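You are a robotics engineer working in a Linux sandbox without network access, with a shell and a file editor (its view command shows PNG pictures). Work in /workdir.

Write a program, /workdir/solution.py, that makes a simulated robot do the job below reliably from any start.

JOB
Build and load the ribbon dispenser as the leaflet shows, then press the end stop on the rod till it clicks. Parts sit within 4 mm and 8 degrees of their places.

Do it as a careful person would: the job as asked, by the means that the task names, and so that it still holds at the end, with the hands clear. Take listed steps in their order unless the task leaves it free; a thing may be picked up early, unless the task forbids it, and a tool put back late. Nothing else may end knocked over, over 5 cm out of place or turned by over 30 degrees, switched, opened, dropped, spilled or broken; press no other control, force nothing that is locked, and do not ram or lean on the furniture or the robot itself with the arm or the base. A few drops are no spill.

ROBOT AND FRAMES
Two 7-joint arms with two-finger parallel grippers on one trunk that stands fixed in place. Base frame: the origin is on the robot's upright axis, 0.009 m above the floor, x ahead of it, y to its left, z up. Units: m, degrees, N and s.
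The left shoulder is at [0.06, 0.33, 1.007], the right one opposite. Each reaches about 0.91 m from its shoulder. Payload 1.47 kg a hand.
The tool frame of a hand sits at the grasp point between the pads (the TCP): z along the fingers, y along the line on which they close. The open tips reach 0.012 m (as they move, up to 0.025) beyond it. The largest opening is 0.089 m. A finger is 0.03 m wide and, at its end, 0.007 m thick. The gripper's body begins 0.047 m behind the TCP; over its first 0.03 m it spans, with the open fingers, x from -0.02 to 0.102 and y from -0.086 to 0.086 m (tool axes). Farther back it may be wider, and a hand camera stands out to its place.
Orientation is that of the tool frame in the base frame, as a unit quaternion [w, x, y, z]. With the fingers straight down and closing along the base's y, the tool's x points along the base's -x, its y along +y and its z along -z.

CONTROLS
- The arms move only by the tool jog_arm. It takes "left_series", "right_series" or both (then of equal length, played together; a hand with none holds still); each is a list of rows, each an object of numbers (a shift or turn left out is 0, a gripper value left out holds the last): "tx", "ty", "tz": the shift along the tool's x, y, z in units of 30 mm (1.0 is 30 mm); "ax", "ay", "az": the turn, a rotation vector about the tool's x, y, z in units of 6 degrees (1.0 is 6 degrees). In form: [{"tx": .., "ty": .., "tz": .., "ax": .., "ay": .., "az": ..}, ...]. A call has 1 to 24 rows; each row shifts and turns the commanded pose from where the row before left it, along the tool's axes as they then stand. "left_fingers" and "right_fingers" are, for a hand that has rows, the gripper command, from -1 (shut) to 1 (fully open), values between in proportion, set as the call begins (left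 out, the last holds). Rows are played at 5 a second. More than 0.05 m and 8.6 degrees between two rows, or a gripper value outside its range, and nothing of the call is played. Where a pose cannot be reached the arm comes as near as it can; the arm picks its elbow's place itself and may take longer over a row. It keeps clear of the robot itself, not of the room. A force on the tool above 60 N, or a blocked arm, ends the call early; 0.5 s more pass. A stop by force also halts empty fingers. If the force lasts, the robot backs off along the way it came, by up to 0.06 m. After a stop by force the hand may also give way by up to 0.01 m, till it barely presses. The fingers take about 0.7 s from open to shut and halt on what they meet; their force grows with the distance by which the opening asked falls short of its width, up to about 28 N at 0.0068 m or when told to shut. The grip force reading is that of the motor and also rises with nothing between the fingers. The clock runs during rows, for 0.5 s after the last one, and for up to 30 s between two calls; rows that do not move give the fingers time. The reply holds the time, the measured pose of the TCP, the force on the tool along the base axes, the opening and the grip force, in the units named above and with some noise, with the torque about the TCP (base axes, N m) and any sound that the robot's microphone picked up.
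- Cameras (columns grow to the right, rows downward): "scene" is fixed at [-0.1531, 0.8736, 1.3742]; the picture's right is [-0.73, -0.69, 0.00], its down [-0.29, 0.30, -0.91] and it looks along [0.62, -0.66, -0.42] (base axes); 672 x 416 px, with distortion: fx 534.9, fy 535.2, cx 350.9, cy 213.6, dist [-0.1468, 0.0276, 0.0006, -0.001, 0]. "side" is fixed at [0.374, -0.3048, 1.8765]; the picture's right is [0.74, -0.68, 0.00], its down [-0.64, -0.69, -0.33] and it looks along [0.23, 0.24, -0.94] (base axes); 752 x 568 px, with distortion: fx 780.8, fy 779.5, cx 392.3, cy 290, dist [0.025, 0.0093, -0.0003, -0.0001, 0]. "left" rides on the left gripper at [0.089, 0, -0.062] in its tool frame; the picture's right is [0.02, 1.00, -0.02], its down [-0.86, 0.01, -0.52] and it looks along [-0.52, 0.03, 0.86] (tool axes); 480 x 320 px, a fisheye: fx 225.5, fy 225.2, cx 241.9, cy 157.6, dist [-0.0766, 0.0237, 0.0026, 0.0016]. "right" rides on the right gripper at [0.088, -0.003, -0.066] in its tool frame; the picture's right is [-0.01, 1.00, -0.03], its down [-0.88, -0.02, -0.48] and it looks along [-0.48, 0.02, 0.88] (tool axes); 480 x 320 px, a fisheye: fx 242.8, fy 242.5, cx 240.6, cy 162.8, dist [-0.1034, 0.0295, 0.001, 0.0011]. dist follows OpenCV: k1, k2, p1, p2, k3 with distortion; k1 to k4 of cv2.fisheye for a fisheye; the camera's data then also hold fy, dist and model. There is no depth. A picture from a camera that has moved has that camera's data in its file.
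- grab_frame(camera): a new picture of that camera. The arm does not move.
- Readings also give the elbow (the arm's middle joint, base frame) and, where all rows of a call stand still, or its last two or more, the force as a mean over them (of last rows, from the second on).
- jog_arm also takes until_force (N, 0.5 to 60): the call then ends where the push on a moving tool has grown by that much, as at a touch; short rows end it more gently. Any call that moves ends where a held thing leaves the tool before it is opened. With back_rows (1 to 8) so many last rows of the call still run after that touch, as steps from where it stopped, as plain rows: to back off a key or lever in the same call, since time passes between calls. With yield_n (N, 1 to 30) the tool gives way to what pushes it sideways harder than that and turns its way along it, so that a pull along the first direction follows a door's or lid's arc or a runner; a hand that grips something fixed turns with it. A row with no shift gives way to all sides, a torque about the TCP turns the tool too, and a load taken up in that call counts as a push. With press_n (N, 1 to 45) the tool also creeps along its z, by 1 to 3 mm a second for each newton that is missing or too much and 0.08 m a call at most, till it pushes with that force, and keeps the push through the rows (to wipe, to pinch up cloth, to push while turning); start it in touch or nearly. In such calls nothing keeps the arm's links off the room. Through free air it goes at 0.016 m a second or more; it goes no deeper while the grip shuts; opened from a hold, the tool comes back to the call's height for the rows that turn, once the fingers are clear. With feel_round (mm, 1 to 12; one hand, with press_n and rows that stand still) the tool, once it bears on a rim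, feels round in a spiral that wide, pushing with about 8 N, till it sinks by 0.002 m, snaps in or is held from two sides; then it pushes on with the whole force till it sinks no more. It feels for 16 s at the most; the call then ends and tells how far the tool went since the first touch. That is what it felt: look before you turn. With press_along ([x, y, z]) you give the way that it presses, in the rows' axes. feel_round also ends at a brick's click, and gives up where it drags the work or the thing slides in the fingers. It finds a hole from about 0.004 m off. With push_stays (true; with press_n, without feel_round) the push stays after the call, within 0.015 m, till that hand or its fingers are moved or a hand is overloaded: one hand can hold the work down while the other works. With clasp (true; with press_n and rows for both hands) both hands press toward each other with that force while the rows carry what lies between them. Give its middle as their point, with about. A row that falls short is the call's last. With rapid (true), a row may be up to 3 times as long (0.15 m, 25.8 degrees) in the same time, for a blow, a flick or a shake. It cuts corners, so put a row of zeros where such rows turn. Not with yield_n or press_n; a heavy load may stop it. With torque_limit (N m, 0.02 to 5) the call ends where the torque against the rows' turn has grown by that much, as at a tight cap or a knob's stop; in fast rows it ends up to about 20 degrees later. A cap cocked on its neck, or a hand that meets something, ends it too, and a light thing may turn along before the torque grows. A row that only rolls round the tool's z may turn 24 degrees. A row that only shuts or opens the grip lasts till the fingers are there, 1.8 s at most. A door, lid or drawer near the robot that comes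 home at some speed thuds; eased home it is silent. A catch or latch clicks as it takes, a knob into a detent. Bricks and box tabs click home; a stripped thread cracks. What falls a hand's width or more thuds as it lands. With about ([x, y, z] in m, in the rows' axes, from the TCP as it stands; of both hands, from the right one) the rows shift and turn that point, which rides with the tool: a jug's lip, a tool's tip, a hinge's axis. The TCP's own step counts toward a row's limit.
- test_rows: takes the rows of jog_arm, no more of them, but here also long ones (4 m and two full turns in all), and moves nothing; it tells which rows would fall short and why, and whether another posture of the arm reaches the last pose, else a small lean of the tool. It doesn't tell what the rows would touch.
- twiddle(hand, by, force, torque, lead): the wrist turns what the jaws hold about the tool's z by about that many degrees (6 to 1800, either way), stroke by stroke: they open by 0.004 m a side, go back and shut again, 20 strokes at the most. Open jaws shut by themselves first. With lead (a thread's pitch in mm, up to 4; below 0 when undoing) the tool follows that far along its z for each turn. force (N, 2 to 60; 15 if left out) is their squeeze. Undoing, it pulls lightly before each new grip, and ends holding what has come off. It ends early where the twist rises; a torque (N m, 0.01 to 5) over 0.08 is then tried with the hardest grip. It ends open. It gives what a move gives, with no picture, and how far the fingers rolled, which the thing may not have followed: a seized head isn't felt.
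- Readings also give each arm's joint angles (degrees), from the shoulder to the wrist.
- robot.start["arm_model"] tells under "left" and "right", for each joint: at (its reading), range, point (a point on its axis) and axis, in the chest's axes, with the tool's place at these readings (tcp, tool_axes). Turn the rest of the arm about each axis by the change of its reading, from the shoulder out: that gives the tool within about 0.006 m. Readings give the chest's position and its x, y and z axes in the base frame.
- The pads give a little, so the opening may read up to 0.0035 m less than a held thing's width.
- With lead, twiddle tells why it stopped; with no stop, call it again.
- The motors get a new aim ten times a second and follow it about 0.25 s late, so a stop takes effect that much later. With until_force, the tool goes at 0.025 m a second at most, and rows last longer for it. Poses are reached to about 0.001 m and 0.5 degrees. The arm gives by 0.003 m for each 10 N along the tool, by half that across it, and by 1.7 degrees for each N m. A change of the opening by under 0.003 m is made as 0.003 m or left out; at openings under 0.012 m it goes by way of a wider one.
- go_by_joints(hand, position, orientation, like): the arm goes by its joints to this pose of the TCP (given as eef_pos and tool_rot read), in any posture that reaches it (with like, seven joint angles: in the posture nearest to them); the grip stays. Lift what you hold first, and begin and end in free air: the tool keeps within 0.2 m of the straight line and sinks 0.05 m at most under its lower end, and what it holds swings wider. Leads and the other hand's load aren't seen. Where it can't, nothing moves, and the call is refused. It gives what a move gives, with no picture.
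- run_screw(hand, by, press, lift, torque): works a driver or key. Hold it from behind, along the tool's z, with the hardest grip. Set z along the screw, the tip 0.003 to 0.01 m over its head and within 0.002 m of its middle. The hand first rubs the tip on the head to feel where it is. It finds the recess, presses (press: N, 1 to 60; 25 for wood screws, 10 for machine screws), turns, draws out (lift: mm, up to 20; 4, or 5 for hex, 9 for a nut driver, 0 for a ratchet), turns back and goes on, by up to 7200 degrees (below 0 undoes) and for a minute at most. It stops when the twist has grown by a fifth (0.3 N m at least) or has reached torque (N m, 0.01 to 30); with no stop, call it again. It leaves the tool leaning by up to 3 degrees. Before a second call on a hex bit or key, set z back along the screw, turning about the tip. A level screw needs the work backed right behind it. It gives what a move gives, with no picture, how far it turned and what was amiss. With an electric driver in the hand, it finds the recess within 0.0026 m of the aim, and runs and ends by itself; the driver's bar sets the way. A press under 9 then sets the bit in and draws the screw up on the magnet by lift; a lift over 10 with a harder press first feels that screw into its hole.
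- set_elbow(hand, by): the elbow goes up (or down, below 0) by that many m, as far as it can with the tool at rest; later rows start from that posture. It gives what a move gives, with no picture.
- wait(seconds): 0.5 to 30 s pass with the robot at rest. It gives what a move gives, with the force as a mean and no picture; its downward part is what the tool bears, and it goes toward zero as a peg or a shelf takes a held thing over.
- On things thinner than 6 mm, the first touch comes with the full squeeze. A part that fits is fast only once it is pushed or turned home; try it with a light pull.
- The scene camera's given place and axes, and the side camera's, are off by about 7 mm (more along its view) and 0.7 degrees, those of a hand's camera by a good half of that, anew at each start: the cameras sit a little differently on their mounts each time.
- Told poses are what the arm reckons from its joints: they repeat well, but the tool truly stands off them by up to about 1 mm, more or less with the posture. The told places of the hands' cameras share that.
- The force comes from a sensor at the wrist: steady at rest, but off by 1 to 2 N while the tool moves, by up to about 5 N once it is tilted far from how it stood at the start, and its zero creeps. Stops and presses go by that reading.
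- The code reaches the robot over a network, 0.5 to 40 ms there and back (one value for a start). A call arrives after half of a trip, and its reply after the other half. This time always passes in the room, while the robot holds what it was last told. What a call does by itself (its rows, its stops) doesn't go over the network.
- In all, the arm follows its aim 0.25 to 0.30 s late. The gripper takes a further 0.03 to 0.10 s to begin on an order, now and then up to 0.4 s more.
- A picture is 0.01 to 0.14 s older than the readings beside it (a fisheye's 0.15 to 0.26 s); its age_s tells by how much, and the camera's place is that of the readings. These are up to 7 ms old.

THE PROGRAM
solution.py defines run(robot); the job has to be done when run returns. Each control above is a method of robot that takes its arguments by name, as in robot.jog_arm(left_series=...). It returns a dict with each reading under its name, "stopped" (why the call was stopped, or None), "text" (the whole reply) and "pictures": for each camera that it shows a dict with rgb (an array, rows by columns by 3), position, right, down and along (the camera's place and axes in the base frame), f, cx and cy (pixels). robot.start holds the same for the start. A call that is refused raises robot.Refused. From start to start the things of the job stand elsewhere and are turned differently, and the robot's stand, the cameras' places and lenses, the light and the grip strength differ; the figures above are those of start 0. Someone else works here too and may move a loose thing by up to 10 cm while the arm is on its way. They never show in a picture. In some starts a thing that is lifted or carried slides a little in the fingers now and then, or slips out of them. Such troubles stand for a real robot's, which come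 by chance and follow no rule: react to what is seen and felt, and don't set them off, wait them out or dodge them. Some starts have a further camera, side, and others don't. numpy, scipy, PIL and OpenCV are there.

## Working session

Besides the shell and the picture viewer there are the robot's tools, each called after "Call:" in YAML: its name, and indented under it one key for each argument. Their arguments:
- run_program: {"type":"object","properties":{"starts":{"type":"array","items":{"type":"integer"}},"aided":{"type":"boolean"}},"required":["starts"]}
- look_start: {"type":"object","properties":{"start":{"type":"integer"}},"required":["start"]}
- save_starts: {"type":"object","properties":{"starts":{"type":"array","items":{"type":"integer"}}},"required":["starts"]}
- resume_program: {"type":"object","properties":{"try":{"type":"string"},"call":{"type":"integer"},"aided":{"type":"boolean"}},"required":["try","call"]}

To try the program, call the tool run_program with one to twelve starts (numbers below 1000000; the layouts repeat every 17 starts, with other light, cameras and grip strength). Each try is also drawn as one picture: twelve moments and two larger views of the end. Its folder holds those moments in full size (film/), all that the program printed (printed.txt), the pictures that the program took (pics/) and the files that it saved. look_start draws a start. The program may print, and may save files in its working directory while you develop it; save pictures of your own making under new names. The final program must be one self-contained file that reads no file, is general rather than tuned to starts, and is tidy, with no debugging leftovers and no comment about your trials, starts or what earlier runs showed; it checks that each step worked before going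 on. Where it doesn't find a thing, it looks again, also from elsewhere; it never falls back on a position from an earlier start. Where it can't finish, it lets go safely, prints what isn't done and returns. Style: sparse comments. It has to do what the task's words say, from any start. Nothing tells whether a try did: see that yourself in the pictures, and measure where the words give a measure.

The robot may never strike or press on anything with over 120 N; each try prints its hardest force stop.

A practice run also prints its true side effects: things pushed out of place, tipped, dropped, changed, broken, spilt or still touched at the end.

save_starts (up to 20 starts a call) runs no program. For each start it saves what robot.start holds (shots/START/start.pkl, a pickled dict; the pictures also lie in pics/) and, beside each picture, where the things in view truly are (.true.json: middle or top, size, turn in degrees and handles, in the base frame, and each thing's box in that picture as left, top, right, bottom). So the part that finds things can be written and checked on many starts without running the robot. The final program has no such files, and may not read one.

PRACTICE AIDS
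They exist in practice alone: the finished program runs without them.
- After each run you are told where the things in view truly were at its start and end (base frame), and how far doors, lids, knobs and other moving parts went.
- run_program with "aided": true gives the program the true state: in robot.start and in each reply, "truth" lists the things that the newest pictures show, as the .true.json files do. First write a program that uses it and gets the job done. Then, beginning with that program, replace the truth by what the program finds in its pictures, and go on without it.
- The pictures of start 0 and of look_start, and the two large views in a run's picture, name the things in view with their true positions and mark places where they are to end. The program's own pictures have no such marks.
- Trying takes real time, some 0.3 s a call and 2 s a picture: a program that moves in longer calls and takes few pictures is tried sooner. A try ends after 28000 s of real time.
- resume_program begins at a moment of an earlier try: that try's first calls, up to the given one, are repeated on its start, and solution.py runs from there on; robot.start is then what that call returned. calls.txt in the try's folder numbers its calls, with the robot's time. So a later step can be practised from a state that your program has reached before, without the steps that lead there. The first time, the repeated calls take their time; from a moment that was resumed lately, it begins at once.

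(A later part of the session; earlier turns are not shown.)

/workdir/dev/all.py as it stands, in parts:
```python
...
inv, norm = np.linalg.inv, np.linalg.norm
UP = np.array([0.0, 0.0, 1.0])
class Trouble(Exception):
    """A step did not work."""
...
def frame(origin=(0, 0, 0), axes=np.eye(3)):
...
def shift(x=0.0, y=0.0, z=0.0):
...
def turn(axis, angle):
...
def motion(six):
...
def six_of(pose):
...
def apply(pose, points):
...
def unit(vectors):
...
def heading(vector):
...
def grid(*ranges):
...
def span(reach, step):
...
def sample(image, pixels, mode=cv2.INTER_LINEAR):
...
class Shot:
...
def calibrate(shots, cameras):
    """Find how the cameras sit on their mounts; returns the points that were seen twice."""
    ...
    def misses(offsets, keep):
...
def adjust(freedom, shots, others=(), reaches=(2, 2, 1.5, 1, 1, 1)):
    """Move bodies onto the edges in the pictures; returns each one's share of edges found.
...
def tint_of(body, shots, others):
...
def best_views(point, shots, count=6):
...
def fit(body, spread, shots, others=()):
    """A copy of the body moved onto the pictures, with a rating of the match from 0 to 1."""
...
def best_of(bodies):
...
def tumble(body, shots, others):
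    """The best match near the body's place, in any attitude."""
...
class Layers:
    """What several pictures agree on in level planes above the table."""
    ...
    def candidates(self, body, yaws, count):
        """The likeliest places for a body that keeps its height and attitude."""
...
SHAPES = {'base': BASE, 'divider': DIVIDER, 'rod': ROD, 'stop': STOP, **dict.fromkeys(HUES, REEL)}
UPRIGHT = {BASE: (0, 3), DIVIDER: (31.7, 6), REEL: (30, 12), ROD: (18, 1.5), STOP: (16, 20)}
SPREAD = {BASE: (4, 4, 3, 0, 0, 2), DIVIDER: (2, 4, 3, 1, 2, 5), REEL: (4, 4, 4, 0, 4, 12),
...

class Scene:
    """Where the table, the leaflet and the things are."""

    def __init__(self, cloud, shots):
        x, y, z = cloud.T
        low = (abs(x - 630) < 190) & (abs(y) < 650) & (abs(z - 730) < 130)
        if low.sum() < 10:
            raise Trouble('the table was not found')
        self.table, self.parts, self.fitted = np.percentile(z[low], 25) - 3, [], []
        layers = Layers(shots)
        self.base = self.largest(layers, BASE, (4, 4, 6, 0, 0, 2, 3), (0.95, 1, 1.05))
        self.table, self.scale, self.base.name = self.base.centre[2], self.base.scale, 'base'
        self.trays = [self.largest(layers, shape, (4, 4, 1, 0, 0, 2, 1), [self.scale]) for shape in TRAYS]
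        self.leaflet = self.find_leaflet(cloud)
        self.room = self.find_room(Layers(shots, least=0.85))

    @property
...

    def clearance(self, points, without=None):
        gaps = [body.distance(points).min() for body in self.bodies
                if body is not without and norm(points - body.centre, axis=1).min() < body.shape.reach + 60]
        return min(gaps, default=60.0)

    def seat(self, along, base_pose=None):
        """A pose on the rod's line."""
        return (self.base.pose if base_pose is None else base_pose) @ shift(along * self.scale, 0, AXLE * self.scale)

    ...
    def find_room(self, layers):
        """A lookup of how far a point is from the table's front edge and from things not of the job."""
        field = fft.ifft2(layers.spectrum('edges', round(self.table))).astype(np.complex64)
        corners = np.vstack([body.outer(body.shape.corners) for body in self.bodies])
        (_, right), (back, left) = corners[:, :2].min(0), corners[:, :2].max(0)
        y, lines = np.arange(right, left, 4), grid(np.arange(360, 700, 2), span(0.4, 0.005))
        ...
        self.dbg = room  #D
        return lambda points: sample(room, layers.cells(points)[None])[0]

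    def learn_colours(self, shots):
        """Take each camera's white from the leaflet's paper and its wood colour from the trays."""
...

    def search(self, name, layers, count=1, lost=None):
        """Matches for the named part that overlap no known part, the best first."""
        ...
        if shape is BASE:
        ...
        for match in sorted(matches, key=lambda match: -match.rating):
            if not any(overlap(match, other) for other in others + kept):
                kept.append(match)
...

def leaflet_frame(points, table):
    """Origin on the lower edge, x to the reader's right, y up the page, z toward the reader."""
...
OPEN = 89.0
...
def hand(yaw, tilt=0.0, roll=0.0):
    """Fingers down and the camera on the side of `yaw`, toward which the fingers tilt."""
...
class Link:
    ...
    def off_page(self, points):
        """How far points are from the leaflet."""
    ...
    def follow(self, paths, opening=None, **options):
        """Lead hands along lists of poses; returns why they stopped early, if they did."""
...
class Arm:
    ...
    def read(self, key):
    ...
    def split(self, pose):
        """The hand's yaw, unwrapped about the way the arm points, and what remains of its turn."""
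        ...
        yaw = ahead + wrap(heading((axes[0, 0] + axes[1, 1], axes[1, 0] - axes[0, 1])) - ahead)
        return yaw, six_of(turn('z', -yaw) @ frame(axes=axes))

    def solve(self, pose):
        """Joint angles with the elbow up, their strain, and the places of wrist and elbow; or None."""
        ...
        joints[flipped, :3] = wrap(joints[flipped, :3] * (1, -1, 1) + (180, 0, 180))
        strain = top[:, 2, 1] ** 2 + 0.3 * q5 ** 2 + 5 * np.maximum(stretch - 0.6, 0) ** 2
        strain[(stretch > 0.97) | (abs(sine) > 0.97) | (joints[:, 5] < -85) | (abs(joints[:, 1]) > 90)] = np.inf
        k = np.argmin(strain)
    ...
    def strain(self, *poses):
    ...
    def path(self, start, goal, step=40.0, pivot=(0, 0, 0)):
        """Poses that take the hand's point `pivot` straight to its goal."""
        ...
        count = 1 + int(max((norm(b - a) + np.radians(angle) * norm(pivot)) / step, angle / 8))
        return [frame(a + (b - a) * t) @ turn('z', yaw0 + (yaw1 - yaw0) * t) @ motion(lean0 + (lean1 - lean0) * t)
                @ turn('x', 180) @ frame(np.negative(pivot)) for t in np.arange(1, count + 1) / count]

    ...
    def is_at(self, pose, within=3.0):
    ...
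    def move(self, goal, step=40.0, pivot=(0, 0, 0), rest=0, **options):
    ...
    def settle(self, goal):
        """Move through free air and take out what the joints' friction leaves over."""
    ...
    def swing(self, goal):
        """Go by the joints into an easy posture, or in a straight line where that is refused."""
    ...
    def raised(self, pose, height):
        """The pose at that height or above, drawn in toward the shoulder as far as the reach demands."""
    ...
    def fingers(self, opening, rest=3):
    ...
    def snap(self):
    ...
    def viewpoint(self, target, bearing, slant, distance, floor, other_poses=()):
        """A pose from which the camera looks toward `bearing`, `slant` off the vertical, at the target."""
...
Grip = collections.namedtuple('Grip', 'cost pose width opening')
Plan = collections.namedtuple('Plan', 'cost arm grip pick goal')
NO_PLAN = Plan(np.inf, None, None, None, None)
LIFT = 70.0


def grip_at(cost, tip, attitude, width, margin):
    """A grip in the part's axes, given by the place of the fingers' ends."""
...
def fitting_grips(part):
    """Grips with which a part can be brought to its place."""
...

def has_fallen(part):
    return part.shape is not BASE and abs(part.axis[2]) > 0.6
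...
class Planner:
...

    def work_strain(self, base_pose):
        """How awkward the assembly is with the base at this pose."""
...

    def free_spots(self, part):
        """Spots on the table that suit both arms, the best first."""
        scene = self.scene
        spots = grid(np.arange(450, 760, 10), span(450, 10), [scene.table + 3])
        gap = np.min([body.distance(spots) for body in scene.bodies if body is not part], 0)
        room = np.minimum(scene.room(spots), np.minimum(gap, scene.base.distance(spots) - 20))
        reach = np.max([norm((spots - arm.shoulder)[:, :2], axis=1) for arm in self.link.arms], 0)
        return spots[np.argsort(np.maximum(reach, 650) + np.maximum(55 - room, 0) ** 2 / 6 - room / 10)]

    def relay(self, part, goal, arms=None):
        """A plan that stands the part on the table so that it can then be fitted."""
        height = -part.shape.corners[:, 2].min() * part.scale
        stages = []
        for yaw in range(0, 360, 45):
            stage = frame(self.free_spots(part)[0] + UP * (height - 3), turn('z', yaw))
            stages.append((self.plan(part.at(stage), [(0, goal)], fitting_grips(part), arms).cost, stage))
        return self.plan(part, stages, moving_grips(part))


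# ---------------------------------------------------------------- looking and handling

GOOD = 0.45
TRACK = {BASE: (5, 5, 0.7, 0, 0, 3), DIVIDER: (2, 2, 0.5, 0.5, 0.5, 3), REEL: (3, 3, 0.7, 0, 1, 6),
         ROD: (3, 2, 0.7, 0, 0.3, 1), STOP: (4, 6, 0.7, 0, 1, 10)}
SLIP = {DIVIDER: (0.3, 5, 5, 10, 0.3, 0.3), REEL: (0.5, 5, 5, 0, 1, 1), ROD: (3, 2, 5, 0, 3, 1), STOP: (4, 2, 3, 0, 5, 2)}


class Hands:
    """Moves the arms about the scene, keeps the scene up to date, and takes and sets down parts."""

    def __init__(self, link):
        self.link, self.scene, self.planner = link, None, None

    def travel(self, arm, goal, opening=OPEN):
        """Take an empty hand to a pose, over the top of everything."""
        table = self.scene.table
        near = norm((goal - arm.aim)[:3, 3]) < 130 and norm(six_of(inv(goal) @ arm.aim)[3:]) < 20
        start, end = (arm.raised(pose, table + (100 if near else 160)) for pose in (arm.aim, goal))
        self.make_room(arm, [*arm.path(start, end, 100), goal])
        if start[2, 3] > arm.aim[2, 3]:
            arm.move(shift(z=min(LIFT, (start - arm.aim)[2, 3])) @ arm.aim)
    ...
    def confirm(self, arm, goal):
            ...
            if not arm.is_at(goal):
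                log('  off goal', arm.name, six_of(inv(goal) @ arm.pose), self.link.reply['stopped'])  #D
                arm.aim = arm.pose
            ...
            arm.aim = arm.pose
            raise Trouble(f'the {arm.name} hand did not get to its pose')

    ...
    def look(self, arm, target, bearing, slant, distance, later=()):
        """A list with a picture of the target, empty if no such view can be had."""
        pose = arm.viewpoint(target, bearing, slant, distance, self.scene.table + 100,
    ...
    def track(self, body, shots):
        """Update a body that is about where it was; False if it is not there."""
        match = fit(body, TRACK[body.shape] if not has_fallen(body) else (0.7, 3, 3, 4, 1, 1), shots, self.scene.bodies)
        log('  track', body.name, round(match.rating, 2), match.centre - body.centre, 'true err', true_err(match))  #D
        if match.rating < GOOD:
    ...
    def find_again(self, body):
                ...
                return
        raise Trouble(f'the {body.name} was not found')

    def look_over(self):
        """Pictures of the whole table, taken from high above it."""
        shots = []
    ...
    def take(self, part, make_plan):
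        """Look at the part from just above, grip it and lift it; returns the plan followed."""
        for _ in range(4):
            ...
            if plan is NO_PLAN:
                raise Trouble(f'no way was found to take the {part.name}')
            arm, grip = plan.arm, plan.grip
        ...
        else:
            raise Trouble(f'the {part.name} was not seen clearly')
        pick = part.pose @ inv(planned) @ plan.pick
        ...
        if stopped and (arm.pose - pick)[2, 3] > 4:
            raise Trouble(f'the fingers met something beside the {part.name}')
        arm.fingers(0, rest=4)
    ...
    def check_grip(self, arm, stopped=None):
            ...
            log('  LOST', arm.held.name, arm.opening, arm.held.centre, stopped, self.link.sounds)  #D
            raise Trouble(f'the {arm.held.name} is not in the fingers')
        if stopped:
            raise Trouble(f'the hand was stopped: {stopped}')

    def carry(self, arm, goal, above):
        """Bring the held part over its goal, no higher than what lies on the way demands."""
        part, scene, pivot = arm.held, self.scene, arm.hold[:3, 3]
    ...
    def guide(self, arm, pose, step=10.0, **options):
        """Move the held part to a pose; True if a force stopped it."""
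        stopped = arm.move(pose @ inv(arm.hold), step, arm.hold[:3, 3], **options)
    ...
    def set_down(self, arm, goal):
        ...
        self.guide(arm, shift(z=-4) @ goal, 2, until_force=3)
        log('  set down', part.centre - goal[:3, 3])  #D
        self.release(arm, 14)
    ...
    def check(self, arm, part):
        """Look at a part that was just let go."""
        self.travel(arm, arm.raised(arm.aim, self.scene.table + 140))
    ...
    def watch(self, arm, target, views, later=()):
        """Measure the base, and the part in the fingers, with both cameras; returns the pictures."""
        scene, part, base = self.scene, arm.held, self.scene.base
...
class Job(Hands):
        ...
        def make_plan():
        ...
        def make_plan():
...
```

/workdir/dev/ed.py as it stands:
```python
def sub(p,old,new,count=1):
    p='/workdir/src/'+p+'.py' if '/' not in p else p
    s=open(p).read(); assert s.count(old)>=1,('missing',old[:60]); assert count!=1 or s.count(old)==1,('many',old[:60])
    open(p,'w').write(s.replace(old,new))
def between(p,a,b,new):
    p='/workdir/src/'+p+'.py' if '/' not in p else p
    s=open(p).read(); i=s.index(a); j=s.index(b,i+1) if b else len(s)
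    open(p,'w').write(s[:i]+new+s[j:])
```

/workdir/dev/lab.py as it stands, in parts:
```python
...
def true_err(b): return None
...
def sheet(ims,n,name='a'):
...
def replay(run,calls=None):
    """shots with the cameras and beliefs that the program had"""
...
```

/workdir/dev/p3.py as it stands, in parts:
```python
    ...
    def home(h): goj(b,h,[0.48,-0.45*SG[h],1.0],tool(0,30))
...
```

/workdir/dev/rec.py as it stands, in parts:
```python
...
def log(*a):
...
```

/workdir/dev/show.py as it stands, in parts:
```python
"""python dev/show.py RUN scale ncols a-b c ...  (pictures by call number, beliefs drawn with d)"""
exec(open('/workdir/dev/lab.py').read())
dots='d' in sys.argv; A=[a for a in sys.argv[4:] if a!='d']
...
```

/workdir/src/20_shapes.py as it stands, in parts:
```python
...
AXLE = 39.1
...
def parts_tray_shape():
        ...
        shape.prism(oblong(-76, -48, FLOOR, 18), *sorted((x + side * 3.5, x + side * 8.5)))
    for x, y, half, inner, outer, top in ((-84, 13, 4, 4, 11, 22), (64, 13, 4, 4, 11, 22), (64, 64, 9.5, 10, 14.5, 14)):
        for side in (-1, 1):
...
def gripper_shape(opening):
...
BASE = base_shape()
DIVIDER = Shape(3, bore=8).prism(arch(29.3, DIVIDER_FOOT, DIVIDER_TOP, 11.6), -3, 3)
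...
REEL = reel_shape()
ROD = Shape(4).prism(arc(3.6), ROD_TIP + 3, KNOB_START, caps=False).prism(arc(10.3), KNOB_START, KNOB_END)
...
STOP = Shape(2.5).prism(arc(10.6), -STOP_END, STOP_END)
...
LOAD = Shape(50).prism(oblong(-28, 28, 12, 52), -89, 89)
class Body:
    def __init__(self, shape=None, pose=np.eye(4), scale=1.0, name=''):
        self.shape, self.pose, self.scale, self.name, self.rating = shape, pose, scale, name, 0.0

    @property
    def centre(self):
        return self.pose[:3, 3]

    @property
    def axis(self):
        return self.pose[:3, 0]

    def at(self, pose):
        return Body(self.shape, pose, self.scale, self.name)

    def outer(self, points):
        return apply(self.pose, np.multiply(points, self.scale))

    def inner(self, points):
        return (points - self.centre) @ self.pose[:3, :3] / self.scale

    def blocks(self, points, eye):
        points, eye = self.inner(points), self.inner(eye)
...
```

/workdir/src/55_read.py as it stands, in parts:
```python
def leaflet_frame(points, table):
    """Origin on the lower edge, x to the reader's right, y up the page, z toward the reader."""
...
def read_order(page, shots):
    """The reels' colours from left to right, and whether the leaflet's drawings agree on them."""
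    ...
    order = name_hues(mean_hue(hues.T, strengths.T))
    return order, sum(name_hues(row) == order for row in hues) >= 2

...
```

View /workdir/v/a.png

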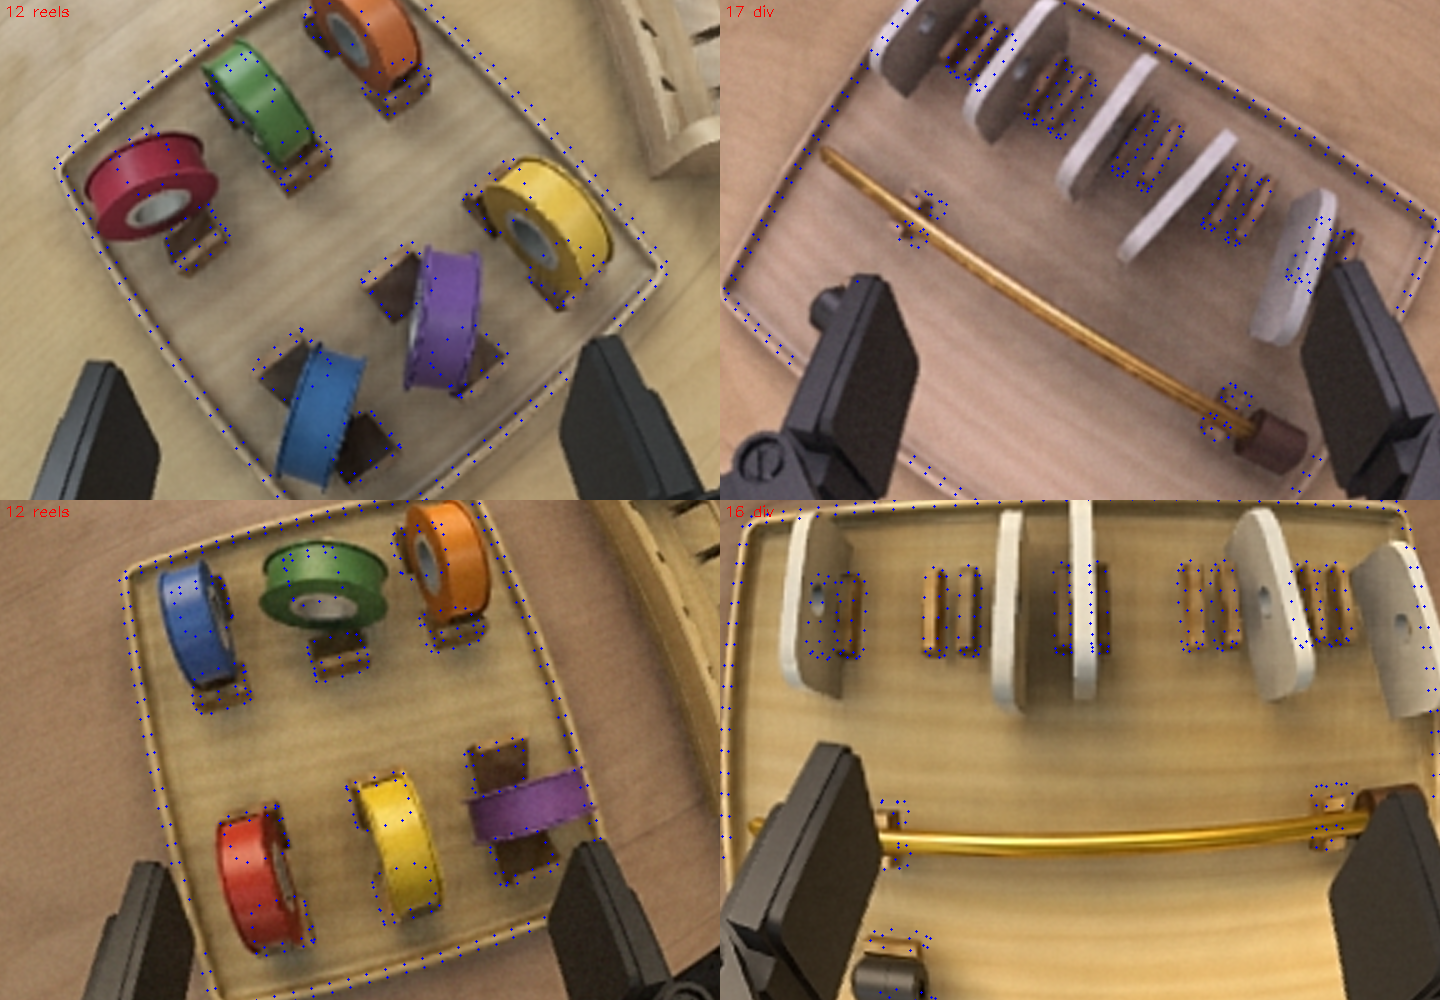

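```bash
cd /workdir && python - <<'E'
exec(open('/workdir/dev/ed.py').read())
sub('20_shapes',"((-84, 13, 4, 4, 11, 22), (64, 13, 4, 4, 11, 22), (64, 64, 9.5, 10, 14.5, 14))","((-83, 15, 4, 4, 11, 20), (65, 15, 4, 4, 11, 20), (65, 67, 9.5, 10, 14.5, 10))")
sub('20_shapes',"    def at(self, pose):","    @property\n    def has_fallen(self):\n        return abs(self.axis[2]) > 0.4\n\n    def at(self, pose):")
sub('20_shapes',"        self.shape, self.pose, self.scale, self.name, self.rating = shape, pose, scale, name, 0.0\n","        self.shape, self.pose, self.scale, self.name = shape, pose, scale, name\n        self.rating, self.way_known = 0.0, False\n")

# scene
between('50_scene','UPRIGHT =','class Scene','''STANDING = {BASE: ([0], 3), DIVIDER: ([31.7], 6), REEL: ([30], 12), ROD: ([18, 9, AXLE], 1.5), STOP: ([15, AXLE], 20)}
SPREAD = {BASE: (4, 4, 1, 0, 0, 2), DIVIDER: (2, 4, 5, 1, 2, 5), REEL: (4, 4, 5, 0, 4, 12),
          ROD: (6, 3, 7, 0, 4, 1.5), STOP: (4, 4, 6, 0, 5, 30)}
GOOD, SURE = 0.45, 0.58


''')
sub('50_scene',"self.table, self.parts, self.fitted = np.percentile(z[low], 25) - 3, [], []","self.table, self.parts = np.percentile(z[low], 25) - 3, []")
sub('50_scene',"        self.room = self.find_room(Layers(shots, least=0.85))\n","        self.front, self.room = self.find_room(Layers(shots, least=0.85))\n")
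between('50_scene','    def clearance','    def seat','''    @property
    def fitted(self):
        return [part for part in self.parts if (abs(apply(inv(self.seat(0)), part.centre)) < (126, 7, 7)).all()]

    def hiding(self, shape):
        """What may stand between a camera and a part of this shape."""
        return self.bodies + [Body(LOAD, self.base.pose, self.scale)] * (shape is ROD)

    def gaps(self, points, without=None):
        """The distances from the points to the table and to each thing near them."""
        near = [body for body in self.bodies if norm(points - body.centre, axis=1).min() < body.shape.reach + 40]
        return np.array([points[:, 2].min() - self.table]
                        + [body.distance(points).min() for body in near if body is not without])

    def clearance(self, points, without=None):
        return min(self.gaps(points, without)[1:], default=40.0)

''')
sub('50_scene','''"""A lookup of how far a point is from the table's front edge and from things not of the job."""''','''"""The table's front edge, and a lookup of how far a point is from it and from things not of the job."""''')
sub('50_scene',"        return lambda points: sample(room","        return (slope, front), lambda points: sample(room")
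between('50_scene','    def search(','def leaflet_frame' if False else None,'''    def search(self, name, layers, count=1, lost=()):
        """Matches for the named part that overlap no known thing, the best first."""
        shape, matches = SHAPES[name], []
        others = [body for body in self.hiding(shape) if body not in lost]
        heights, step = STANDING[shape]
        stances = [(shift(z=height * self.scale), np.arange(0, 360 if shape is ROD else 180, step), SPREAD[shape])
                   for height in heights[:None if lost else 1]]
        tips_over = shape in (DIVIDER, REEL, STOP)
        if tips_over:
            stances += [(shift(z=height + shape.corners[:, 0].max()) @ turn('y', 90),
                         range(0, 360, 12) if shape is DIVIDER else [0], (6, 4, 4, 6, 12, 12))
                        for height in ((3, 20, 40, 60) if lost else [3])]
        for pose, yaws, spread in stances:
            guesses = layers.candidates(Body(shape, shift(z=self.table) @ pose, self.scale, name), yaws, count + 3)
            for guess in guesses:
                if guess.rating > 0.6 * guesses[count - 1].rating and guess.centre[0] > np.polyval(self.front, guess.centre[1]):
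                    shots = best_views(guess.centre, layers.shots)
                    matches += [fit(guess.at(guess.pose @ turn('z', spin)), spread, shots, others)
                                for spin in ((0, 60, 120) if shape is STOP else [0])]
        solid = [body for body in others if body.shape is not LOAD and (shape is not ROD or body in self.trays)]
        kept = distinct(matches, solid)
        if tips_over and sum(match.rating > SURE for match in kept) < count:
            doubtful = [(match, best_views(match.centre, layers.shots, 3)) for match in kept if match.rating <= SURE]
            doubtful.sort(key=lambda pair: -pair[0].rating - tint_of(*pair, []))
            kept = distinct(matches + [tumble(match, shots, others) for match, shots in doubtful[:3]], solid)
        return kept


def distinct(matches, others):
    kept = []
    for match in sorted(matches, key=lambda match: -match.rating):
        flesh = match.outer(match.shape.flesh)
        if all((other.distance(flesh) < -1).mean() < 0.2 and norm(other.centre - match.centre) > 9 for other in others + kept):
            kept.append(match)
    return kept


''')
sub('50_scene'," and norm(other.centre - match.centre) > 9 for other in others + kept):"," for other in others + kept):")

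# arm
sub('60_arm',"six_of(turn('z', -yaw) @ frame(axes=axes))","six_of(frame(axes=axes) @ turn('z', -yaw))")
sub('60_arm',"@ turn('z', yaw0 + (yaw1 - yaw0) * t) @ motion(lean0 + (lean1 - lean0) * t)\n","@ motion(lean0 + (lean1 - lean0) * t) @ turn('z', yaw0 + (yaw1 - yaw0) * t)\n")
sub('60_arm',"""        strain = top[:, 2, 1] ** 2 + 0.3 * q5 ** 2 + 5 * np.maximum(stretch - 0.6, 0) ** 2
""","""        strain = (top[:, 2, 1] ** 2 + 0.3 * q5 ** 2 + 5 * np.maximum(stretch - 0.6, 0) ** 2
                  + 3 * np.maximum(abs(q7) - 2.3, 0) ** 2)
""")

# planner
between('70_plan','def has_fallen','    def work_strain','''def spots(x, y, z):
    return grid(*(np.linspace(*ends, 9) if isinstance(ends, tuple) else [ends] for ends in (x, y, z)))


# Ways to pinch a part: the hand's axes, the width, where the pads can bear and how much of that they need.
PINCHES = {
    DIVIDER: [(hand(90), 5.8, spots(0, (-26, 26), (-25, 12)), 0.16), (hand(0), 58.6, spots((-3, 3), 0, (-26, 4)), 0.3),
              (hand(0, 0, 90), 41.5, spots((-3, 3), (-18, 18), -6.4), 0.3)],
    REEL: [(hand(90), 17.5, spots(0, (-15, 15), (11, 24)), 0.8), (hand(0), 51.6, spots((-8, 8), 0, (-6, 6)), 0.7)],
    STOP: [(hand(90), 22, spots(0, (-6, 6), (-5, 5)), 0.9), (hand(0), 21, spots((-9, 9), 0, (-4, 4)), 0.7)],
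    ROD: [(hand(0), 21, spots((97, 115), 0, (-4, 4)), 0.7), (hand(0), 7.2, spots((10, 35), 0, (-2, 2)), 1.2)]}


def moving_grips(part):
    """Grips with which a part can be put down somewhere else."""
    grips = []
    for (axes, width, bearing, need), angle, flip in itertools.product(PINCHES[part.shape], range(0, 360, 10), (0, 180)):
        attitude = axes @ turn('y', angle) @ turn('z', flip)
        if part.shape is not DIVIDER and attitude[2, 2] > (0.4 if abs(axes[0, 0]) > 0.5 else -0.8):
            continue
        x, y, z = apply(inv(attitude), bearing * part.scale).T
        for aside, depth in grid(span(10, 10), z.min() + np.arange(3, 19, 1.5)):
            share = ((abs(x - x.mean() - aside) < 15) & (z < depth)).mean()
            if share > need / 2:
                tip = apply(attitude, (x.mean() + aside, y[0], depth))
                grips.append(grip_at((need / share) ** 2 / 2, tip, attitude, width * part.scale, 8 + width / 10))
    return grips


def is_handy(pose, roll):
    return pose[2, 2] < -0.25 and pose[2, 0] > -0.45 and abs(pose[2, 1]) < np.sin(np.radians(roll))


def way_out(pose):
    """The steepest way up that runs along the pads."""
    return unit(UP - pose[:3, 1] * pose[2, 1])


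def cheapest(options, price, limit):
    """The least of cost + price(item) below the limit over (cost, item) pairs, pricing as few as possible."""
    best = None
    for cost, item in sorted(options, key=lambda option: option[0]):
        if cost >= limit:
            break
        cost += price(item)
        if cost < limit:
            limit, best = cost, item
    return limit, best


class Planner:
    def __init__(self, link, scene):
        self.link, self.scene, self.misses = link, scene, []

    def price(self, arm, pose, part, *openings):
        """How strained the arm and how cramped the hand is at a pose."""
        points = apply(pose, np.vstack([HOUSING, *(gripper_shape(round(opening)).edges[:, :3] for opening in openings)]))
        points = points[points[:, 2] < points[:, 2].min() + 70]
        gaps = self.scene.gaps(np.vstack([points + way_out(pose) * rise for rise in (0, 12, 28)]), part)
        return (np.maximum(3 - gaps, 0) ** 2).sum() / 8 + arm.strain(pose, shift(z=LIFT) @ pose) / 2

    def best_pick(self, arm, part, grip, limit):
        """The jaws straighten a part that they meet a little askew, which can gain reach or room."""
        options = []
        askew = grid(span(8, 8), span(12, 4)) if grip.width < 19 and grip.cost < 0.7 and part.shape is not ROD else [(0, 0)]
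        for spin in SPINS if part.shape in (REEL, ROD, STOP) else SPINS[:1]:
            pose = part.pose @ spin @ grip.pose
            if is_handy(pose, 50):
                tip = apply(pose, (0, 0, 18))
                missed = sum(2 * np.exp(-(norm(six_of(inv(miss) @ pose)) / 20) ** 2) for miss in self.misses)
                options += [((yaw / 8) ** 2 + (roll / 7) ** 2 + 4 * pose[2, 1] ** 2 + 1 + pose[2, 2] + missed,
                             frame(tip, turn('z', yaw) @ pose @ turn('x', roll)) @ shift(z=-18)) for yaw, roll in askew]
        return cheapest(options, lambda pose: self.price(arm, pose, part, grip.opening, grip.width), limit)

    def best_goal(self, arm, part, grip, pick, goals, limit):
        def price(goal):
            pose = goal @ grip.pose
            haul = ((arm.split(pose)[0] - arm.split(pick)[0]) / 300) ** 2 + norm(pick[:3, 3] - arm.home[:3, 3]) / 1000
            if abs(goal[2, 3] - self.scene.seat(0)[2, 3]) > 0.01:
                return haul + self.price(arm, pose, part, grip.opening, grip.width)
            return haul + arm.strain(pose, shift(z=LIFT) @ goal @ shift(230 * (part.shape is ROD)) @ grip.pose) / 2

        options = [(cost + 4 * pose[2, 1] ** 2, goal) for cost, goal in goals if is_handy(pose := goal @ grip.pose, 25)]
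        return cheapest(options, price, limit)

    def plan(self, part, goals, grips, arms=None, limit=20.0):
        best, least = NO_PLAN, min((cost for cost, _ in goals), default=np.inf)
        for grip, arm in itertools.product(sorted(grips, key=lambda grip: grip.cost), arms or self.link.arms):
            budget = min(limit, best.cost) - grip.cost
            if budget < least + 0.2:
                break
            cost, pick = self.best_pick(arm, part, grip, budget - least)
            if pick is not None:
                more, goal = self.best_goal(arm, part, grip, pick, goals, budget - cost)
                if goal is not None:
                    best = Plan(grip.cost + cost + more, arm, grip, pick, goal)
        return best

    def fitting(self, part, seat, arms):
        """A plan that takes the part straight to its seat."""
        likenesses = [turn('x', spin) for spin in span(20, 10)] if part.shape in (ROD, STOP) else [np.eye(4), turn('z', 180)]
        return self.plan(part, [(0, seat @ likeness) for likeness in likenesses], fitting_grips(part), arms)

''')
between('70_plan','    def free_spots',None,'''    def free_spots(self, part):
        """Spots on the table that suit both arms and lie off the rod's line, the best first."""
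        scene = self.scene
        points = grid(np.arange(450, 760, 10), span(450, 10), [scene.table + 3])
        gap = np.min([body.distance(points) for body in scene.bodies if body is not part], 0)
        off_line = abs(scene.base.inner(points)[:, 1])
        room = np.min([scene.room(points), gap, scene.base.distance(points) - 20, off_line + 10], 0)
        reach = np.max([norm((points - arm.shoulder)[:, :2], axis=1) for arm in self.link.arms], 0)
        return points[np.argsort(np.maximum(reach, 650) + np.maximum(55 - room, 0) ** 2 / 6 - room / 10)] - UP * 3

    def stages(self, part, onward=lambda pose: 0.0):
        """Poses in which the part rests on the bare table, each with the cost of going on from there."""
        scene, stages = self.scene, []
        attitudes = [(None, np.eye(4))]
        if part.shape is DIVIDER:
            attitudes += [(2.5, turn(axis, angle)) for axis in 'xy' for angle in (-90, 90)] + [(5, turn('x', 180))]
        elif part.has_fallen:
            attitudes.append((2.5, turn('y', -90 * np.sign(part.axis[2]))))
        for spot in self.free_spots(part)[:400:8]:
            for (cost, attitude), yaw in itertools.product(attitudes, range(0, 360, 30)):
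                pose = frame(spot - UP * apply(attitude, part.shape.corners * part.scale)[:, 2].min(), turn('z', yaw) @ attitude)
                skin = part.at(pose).outer(part.shape.skin)
                if min(scene.clearance(skin, part), scene.room(skin).min()) > 8:
                    stages.append((cost or onward(pose), pose))
            if stages:
                break
        return stages

    def next_move(self, part, seat, arms):
        """The plan to the seat or, where that is much easier, one to the table from where the part is taken anew."""
        def onward(pose):
            before, part.pose = part.pose, pose
            cost, part.pose = self.fitting(part, seat, arms).cost, before
            return cost

        direct = self.fitting(part, seat, arms)
        if direct.cost < 4:
            return direct
        relay = self.plan(part, self.stages(part, onward), moving_grips(part), limit=min(20, direct.cost - 1.5))
        return direct if relay is NO_PLAN else relay


''')
sub('70_plan',"LIFT = 70.0\n","LIFT = 70.0\nSPINS = [turn('x', angle) for angle in range(0, 360, 10)]\nHOUSING = grid(np.arange(62, 103, 10), span(24, 12), (-48, -65))\n")
E
cat > src/80_hands.py <<'E'
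# ---------------------------------------------------------------- looking and handling

TRACK = {BASE: (5, 5, 0.5, 0, 0, 3), DIVIDER: (2, 2, 0.5, 0.5, 0.5, 3), REEL: (3, 3, 0.7, 0, 1, 6),
         ROD: (4, 2, 0.7, 0, 0.3, 1), STOP: (4, 6, 0.7, 0, 1, 10)}
SLIP = {DIVIDER: (0.3, 5, 5, 10, 0.3, 0.3), REEL: (0.5, 5, 5, 0, 1, 1), ROD: (3, 2, 5, 0, 3, 1), STOP: (4, 1, 3, 0, 5, 2)}


class Hands:
    """Moves the arms about the scene, keeps the scene up to date, and takes and sets down parts."""

    def __init__(self, link):
        self.link, self.scene, self.planner = link, None, None

    def travel(self, arm, goal, opening=OPEN):
        """Take an empty hand to a pose, over the top of everything."""
        table = self.scene.table
        near = norm((goal - arm.aim)[:3, 3]) < 130 and norm(six_of(inv(goal) @ arm.aim)[3:]) < 20
        start, end = (arm.raised(pose, table + (100 if near else 160)) for pose in (arm.aim, goal))
        self.make_room(arm, [*arm.path(start, end, 100), goal])
        if start[2, 3] > arm.aim[2, 3]:
            arm.move(shift(z=min(LIFT, (start - arm.aim)[2, 3])) @ arm.aim)
        if near:
            arm.move(end, opening=opening)
        else:
            if not arm.is_at(start):
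                arm.move(start)
            arm.swing(end)
        arm.move(goal, opening=opening)
        self.confirm(arm, goal)

    def confirm(self, arm, goal):
        for _ in range(2):
            if not arm.is_at(goal):
                log('  off goal', arm.name, six_of(inv(goal) @ arm.pose), self.link.reply['stopped'])  #D
                arm.aim = arm.pose
                arm.move(goal, 25)
        if not arm.is_at(goal):
            arm.aim = arm.pose
            raise Trouble(f'the {arm.name} hand did not get to its pose')

    def go_home(self, arm):
        if not arm.is_at(arm.home):
            if self.scene:
                arm.move(arm.raised(arm.aim, self.scene.table + 160))
            arm.swing(arm.home)

    def make_room(self, arm, poses):
        if arm.other.held is None and min(arm.gap(pose, arm.other.aim) for pose in poses) < 15:
            self.go_home(arm.other)

    def look(self, arm, target, bearing, slant, distance, later=()):
        """A list with a picture of the target, empty if no such view can be had."""
        pose = arm.viewpoint(target, bearing, slant, distance, self.scene.table + 100,
                             [arm.other.aim, *later] if arm.other.held else later)
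        if pose is None:
            log('  no view', arm.name, target)  #D
            return []
        if not arm.is_at(pose):
            with contextlib.suppress(Trouble):
                self.travel(arm, pose)
        return [arm.snap()]

    def nearest_arm(self, point):
        return min((arm for arm in self.link.arms if arm.held is None), key=lambda arm: norm(point - arm.shoulder))

    def look_round(self, point, distance, arm=None):
        arm = arm or self.nearest_arm(point)
        ahead = heading(point - arm.shoulder)
        views = (-65, 28), (0, 15), (65, 28)
        return sum((self.look(arm, point, ahead + bearing, slant, distance) for bearing, slant in views), [])

    def look_over(self):
        """Pictures of the whole table, taken from high above it."""
        shots, arms = [], [arm for arm in self.link.arms if arm.held is None]
        for arm in sorted(arms, key=lambda arm: -arm.side * arm.aim[1, 3]):
            self.go_home(arm)
        for arm in arms:
            for x, y, bearing, slant, distance in ((680, 0, -50, 25, 370), (660, 150, 40, 15, 350), (730, 230, 0, 40, 430),
                                                   (660, 330, -60, 15, 350), (660, 480, 40, 15, 350)):
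                target = np.array([x, y * arm.side, 720])
                pose = arm.viewpoint(target, bearing * arm.side, slant, distance, 930, [arm.other.aim])
                if pose is not None:
                    arm.swing(pose)
                    shots.append(arm.snap())
            self.go_home(arm)
        return shots

    def track(self, body, shots, enough=GOOD):
        """Update a body that is about where it was; False if it is not there."""
        others = self.scene.hiding(body.shape)
        match = fit(body, (1, 2, 2, 3, 1, 1) if body.has_fallen else TRACK[body.shape], shots, others)
        if body.shape is BASE and match.rating < SURE:
            others = [other for other in others if other is not body]
            match = best_of([match] + [fit(body.at(body.pose @ shift(x, y) @ turn('z', yaw)), TRACK[BASE], shots, others)
                                       for x, y, yaw in grid(span(9, 9), span(9, 9), span(5, 5))])
        log('  track', body.name, round(match.rating, 2), match.centre - body.centre, 'true err', true_err(match))  #D
        if match.rating > enough:
            self.update(body, match.pose)
        return match.rating > enough

    def update(self, body, pose):
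        if body is self.scene.base:
            for part in self.scene.fitted:
                part.pose = pose @ inv(body.pose) @ part.pose
        body.pose = pose

    def find_again(self, body):
        """Look for a thing around its last place, then all over the table."""
        scene = self.scene
        around = last = np.r_[body.centre[:2], scene.table + 20]
        places = [last, None, last]
        for _ in range(6):
            if not places:
                break
            around = places.pop(0)
            shots = self.look_over() if around is None else self.look_round(around, 250 if places else 210)
            match = self.review(body, shots, around)
            close = match and around is not None and norm((match.centre - around)[:2]) < 70
            if close and match.rating > (SURE if places else GOOD):
                self.update(body, match.pose @ turn('z', 180 * (body is scene.base and match.axis @ body.axis < 0)))
                body.way_known = False
                log('  found', round(match.rating, 2), body.centre, body.axis, true_err(body))  #D
                return
            if match and match.rating > 0.8 * GOOD:
                spot = np.r_[match.centre[:2], last[2]]
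                places = places[:-1] + [spot] if close else [spot, *places]
        raise Trouble(f'the {body.name} was not found')

    def review(self, body, shots, around):
        """The best match for a lost thing; its neighbours are brought up to date on the way."""
        scene, layers = self.scene, Layers(shots, around)
        lost = [body, *scene.fitted] if body is scene.base else [body]
        near = [other for other in (scene.base, *scene.parts) if around is not None and norm(other.centre - around) < 120
                and other not in (*lost, *scene.fitted, *(arm.held for arm in self.link.arms))]
        shifted = [other for other in near if not self.track(other, shots) and other is not scene.base]
        alike = [other for other in shifted if other.name == body.name]
        matches = scene.search(body.name, layers, 1 + len(alike), lost + shifted)
        log('  review', body.name, [p.name for p in shifted], [(round(m.rating, 2), m.centre, m.axis[2].round(1)) for m in matches[:3]])  #D
        for other in shifted:
            found = matches[1 + alike.index(other):] if other in alike else scene.search(other.name, layers, 1, lost + shifted)
            if found and found[0].rating > SURE:
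                other.pose, other.way_known = found[0].pose, False
        return matches[0] if matches else None

    def take(self, part, make_plan):
        """Look at the part from just above, grip it and lift it; returns the plan followed."""
        for _ in range(4):
            plan, planned = make_plan(), part.pose
            if plan is NO_PLAN:
                self.find_again(part)
                raise Trouble(f'no way was found to take the {part.name}')
            arm, grip = plan.arm, plan.grip
            log(' take', part.name, arm.name, round(plan.cost, 2), 'w', round(grip.width), 'yaw', round(arm.split(plan.pick)[0]), round(arm.split(plan.goal @ grip.pose)[0]), 'tilt roll', np.degrees(np.arcsin(plan.pick[2, :2])), plan.goal[:3, 3])  #D
            self.travel(arm, arm.raised(plan.pick, part.centre[2] + (140 if part.shape in (BASE, ROD) else 90)))
            if not self.track(part, [arm.snap()]):
                self.find_again(part)
            if norm((part.pose - planned)[:3, 3]) < 4 and part.axis @ planned[:3, 0] > 0.98:
                break
        else:
            raise Trouble(f'the {part.name} was not seen clearly')
        pick = self.follow_part(part, planned) @ plan.pick
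        up, top = way_out(pick), part.outer(part.shape.corners)[:, 2].max()
        rise = min(LIFT, top + 12 - apply(pick, [(-15, 0, 25), (15, 0, 25)])[:, 2].min())
        arm.move(shift(z=LIFT - rise) @ frame(up * rise) @ pick, opening=grip.opening, rest=3)
        arm.settle(frame(up * rise) @ pick)
        arm.move(frame(-up * rise) @ arm.aim, 5, until_force=4)
        log('  down', six_of(inv(pick) @ arm.pose), bool(self.link.reply['stopped']))  #D
        self.planner.misses.append(pick)
        if not arm.is_at(pick, 5):
            arm.move(frame(up * rise) @ pick, 10)
            self.find_again(part)
            raise Trouble(f'the fingers met something beside the {part.name}')
        arm.fingers(0, rest=4)
        hold, found = inv(grip.pose), inv(arm.pose) @ part.pose
        hold[(0, 2), 3] = found[(0, 2), 3]
        arm.held, arm.hold, arm.width = part, hold, grip.width
        log('  gripped', round(arm.opening, 1), round(grip.width, 1))  #D
        self.check_grip(arm)
        self.planner.misses.pop()
        self.check_grip(arm, arm.move(frame(up * 25) @ arm.aim, 8))
        return plan

    @staticmethod
    def follow_part(part, planned):
        """The motion from where a part was thought to be to where it is, leaving out a round part's spin."""
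        if part.shape in (BASE, DIVIDER):
            return part.pose @ inv(planned)
        return motion(np.r_[part.centre, np.degrees(np.cross(planned[:3, 0], part.axis))]) @ frame(-planned[:3, 3])

    def check_grip(self, arm, stopped=None):
        arm.held.pose = arm.pose @ arm.hold
        if abs(arm.opening - arm.width) > 3:
            log('  LOST', arm.held.name, arm.opening, arm.held.centre, self.link.sounds)  #D
            raise Trouble(f'the {arm.held.name} is not in the fingers')
        if stopped:
            raise Trouble(f'the hand was stopped: {stopped}')

    def carry(self, arm, goal, above):
        """Bring the held part over its goal, no higher than what lies on the way demands."""
        part, scene, pivot = arm.held, self.scene, arm.hold[:3, 3]
        end, skin = goal @ inv(arm.hold), apply(arm.hold, part.shape.skin * part.scale)
        outline = np.vstack([skin, HOUSING, gripper_shape(round(arm.width)).skin])
        routes = []
        for height, first in itertools.product((30, 45, 68, 80, 100), (0, 0.5, 1)):
            a, b = (shift(z=max(least, scene.table + height - apply(pose, skin)[:, 2].min())) @ pose
                    for pose, least in ((arm.aim, 0), (end, above)))
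            across = apply(b, pivot) - apply(a, pivot)
            stations = a, frame(across * first) @ a, frame(across * (first - 1)) @ b, b
            way = [pose for leg in zip(stations, stations[1:]) for pose in arm.path(*leg, 22, pivot)]
            points = np.vstack([apply(pose, outline) for pose in way])
            gap = min(scene.clearance(points, part), self.link.off_page(points).min() - 3)
            routes.append((max(9 - gap, 0) + 10 * sum(arm.solve(pose) is None for pose in way[::2]), a, b, way))
            if routes[-1][0] == 0:
                break
        fault, a, b, way = min(routes, key=lambda route: route[0])
        if fault: log('  route', fault)  #D
        self.make_room(arm, [*way[::2], end])
        self.check_grip(arm, self.link.follow({arm: arm.path(arm.aim, a, 20) + way}))
        self.confirm(arm, b)
        self.check_grip(arm)

    def guide(self, arm, pose, step=10.0, **options):
        """Move the held part to a pose; True if a force stopped it."""
        stopped = arm.move(pose @ inv(arm.hold), step, arm.hold[:3, 3], **options)
        self.check_grip(arm)
        return bool(stopped)

    def release(self, arm, margin=8.0):
        if arm.held:
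            arm.held.pose, arm.held = arm.pose @ arm.hold, None
        arm.fingers(arm.opening + margin)
        arm.move(frame(way_out(arm.aim) * 45) @ arm.aim, 12)

    def set_down(self, arm, goal):
        part = arm.held
        self.carry(arm, goal, 20)
        self.guide(arm, shift(z=20) @ goal)
        self.guide(arm, shift(z=-4) @ goal, 2, until_force=3)
        log('  set down', part.centre - goal[:3, 3])  #D
        self.release(arm, 12)
        part.pose = goal
        self.check(arm, part)

    def check(self, arm, part):
        """Look at a part that was just let go."""
        base = self.scene.base
        self.travel(arm, arm.raised(arm.aim, self.scene.table + 140))
        shots = [arm.snap()]
        for body in (base, part) if part in self.scene.fitted else [part]:
            if not self.track(body, shots):
                self.find_again(body)

    def watch(self, arm, target, views, later=()):
        """Measure the base, and the part in the fingers, with both cameras; returns the pictures."""
        scene, part, base = self.scene, arm.held, self.scene.base
        shots = []
        for bearing, slant, distance in views:
            shots += self.look(arm.other, target, heading(base.axis) + 90 - bearing * arm.other.side, slant, distance,
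                               [pose @ inv(arm.hold) for pose in later])
        shots.append(arm.snap())
        self.check_grip(arm)
        if not self.track(base, shots):
            self.find_again(base)
            return []
        match = fit(part, SLIP[part.shape], shots, scene.bodies)
        if match.rating < SURE:
            turned = [arm.pose @ shift(x, 0, 18 + z) @ turn('y', angle) @ shift(z=-18) @ arm.hold
                      for x, z, angle in grid(span(7, 7), (0, 7), span(30, 15 if part.shape is not ROD else 5))]
            others = [body for body in scene.bodies if body is not part]
            slipped = best_of([fit(part.at(pose), SLIP[part.shape], shots, others) for pose in turned])
            match = slipped if slipped.rating > match.rating + 0.06 else match
        before, expected, part.pose = base.pose, part.pose, match.pose
        play = {shot.play: np.repeat((0.5, 0.05) if shot.camera is arm.camera else (1.2, 0.15), 3) for shot in shots}
        adjust({base: TRACK[BASE], part: SLIP[part.shape], **play}, shots, scene.bodies)
        after, base.pose = base.pose, before
        self.update(base, after)
        part.pose = self.follow_part(part, expected) @ expected
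        log('  watch', round(match.rating, 2), 'in hand', six_of(inv(expected) @ part.pose), 'base', true_err(base), 'part', true_err(part))  #D
        arm.hold = inv(arm.pose) @ part.pose
        return shots

    def let_go(self):
        """Put down what the hands hold, raise them, and find what has left them."""
        strays = []
        for arm in self.link.arms:
            part, arm.aim = arm.held, arm.aim if arm.is_at(arm.aim) else arm.pose
            if part and arm.opening > 3:
                arm.width = arm.opening
                grip = Grip(0, inv(arm.hold), arm.width, min(arm.width + 12, OPEN))
                _, goal = self.planner.best_goal(arm, part, grip, arm.aim, self.planner.stages(part), 20)
                if goal is not None and self.scene.gaps(part.outer(part.shape.skin), part).min() > 4:
                    with contextlib.suppress(Trouble):
                        self.set_down(arm, goal)
                if arm.held:
                    arm.move(shift(z=-120) @ arm.aim, 5, until_force=3)
            strays += [arm.held] if arm.held else []
            if arm.held or self.scene and arm.aim[2, 3] < self.scene.table + 90:
                self.release(arm)
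        for part in strays:
            self.find_again(part)


E
```

```text
(no output)
```

```bash
cd /workdir && cat > /tmp/a.py <<'E'
exec(open('/workdir/dev/lab.py').read())
ims=[]
src=open('/workdir/src/55_read.py').read()
exec(src.replace("    return order, sum(","    global DBG; DBG=hues,strengths,mosaic,spots[np.argmax(score)]\n    return order, sum("))
for run,calls in (('016_start14',[(256,341)]),('016_start14',[(0,83)]),('016_start8',[(0,83)])):
    S=replay(run,calls); cams=list({s.camera for s in S}); cloud=calibrate(S,cams); sc=Scene(cloud,S); sc.learn_colours(S)
    page=leaflet_frame(sc.leaflet,sc.table); print(read_order(page,S),len(sc.leaflet),page[:3,2],[round(norm(s.pose[:3,3]-apply(page,(100,100,0)))) for s in best_views(apply(page,(100,100,0)),S)]); print(DBG[0].round())
    m=cv2.resize(DBG[2].clip(0,255).astype(np.uint8)[:,:,::-1],None,fx=3,fy=3)
    for p in DBG[3]: cv2.circle(m,(int(p[0]*3+1),int(p[1]*3+1)),1,(0,0,0),-1)
    ims.append(m[::-1,340:1040][80:560])
    if len(ims)==1: ims.append(cv2.resize(best_views(apply(page,(100,100,0)),S)[0].rgb[:,:,::-1],(700,480)))
sheet(ims,2)
E
python /tmp/a.py
```

```text
(['blue', 'orange', 'yellow', 'purple', 'red', 'green'], False) 2544 [-0.85  0.18  0.5 ] [261, 276, 278, 282, 369, 416]
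[[220.  24.  45. 282.   2.  95.]
 [220.  23.  45. 277.  67. 101.]
 [219.  23.  45. 276. 223. 104.]]
(['blue', 'orange', 'yellow', 'purple', 'red', 'green'], True) 2663 [-0.84  0.18  0.51] [261, 276, 278, 282, 369, 415]
[[220.  24.  45. 283.   3.  93.]
 [218.  23.  45. 278. 360.  99.]
 [219.  23.  45. 277. 360. 104.]]
(['blue', 'orange', 'green', 'yellow', 'red', 'purple'], True) 2755 [-0.87 -0.01  0.5 ] [271, 275, 278, 291, 404, 404]
[[218.  18.  91.  40. 358. 292.]
 [217.  17.  99.  41. 354. 277.]
 [216.  17. 103.  41. 351. 272.]]
```

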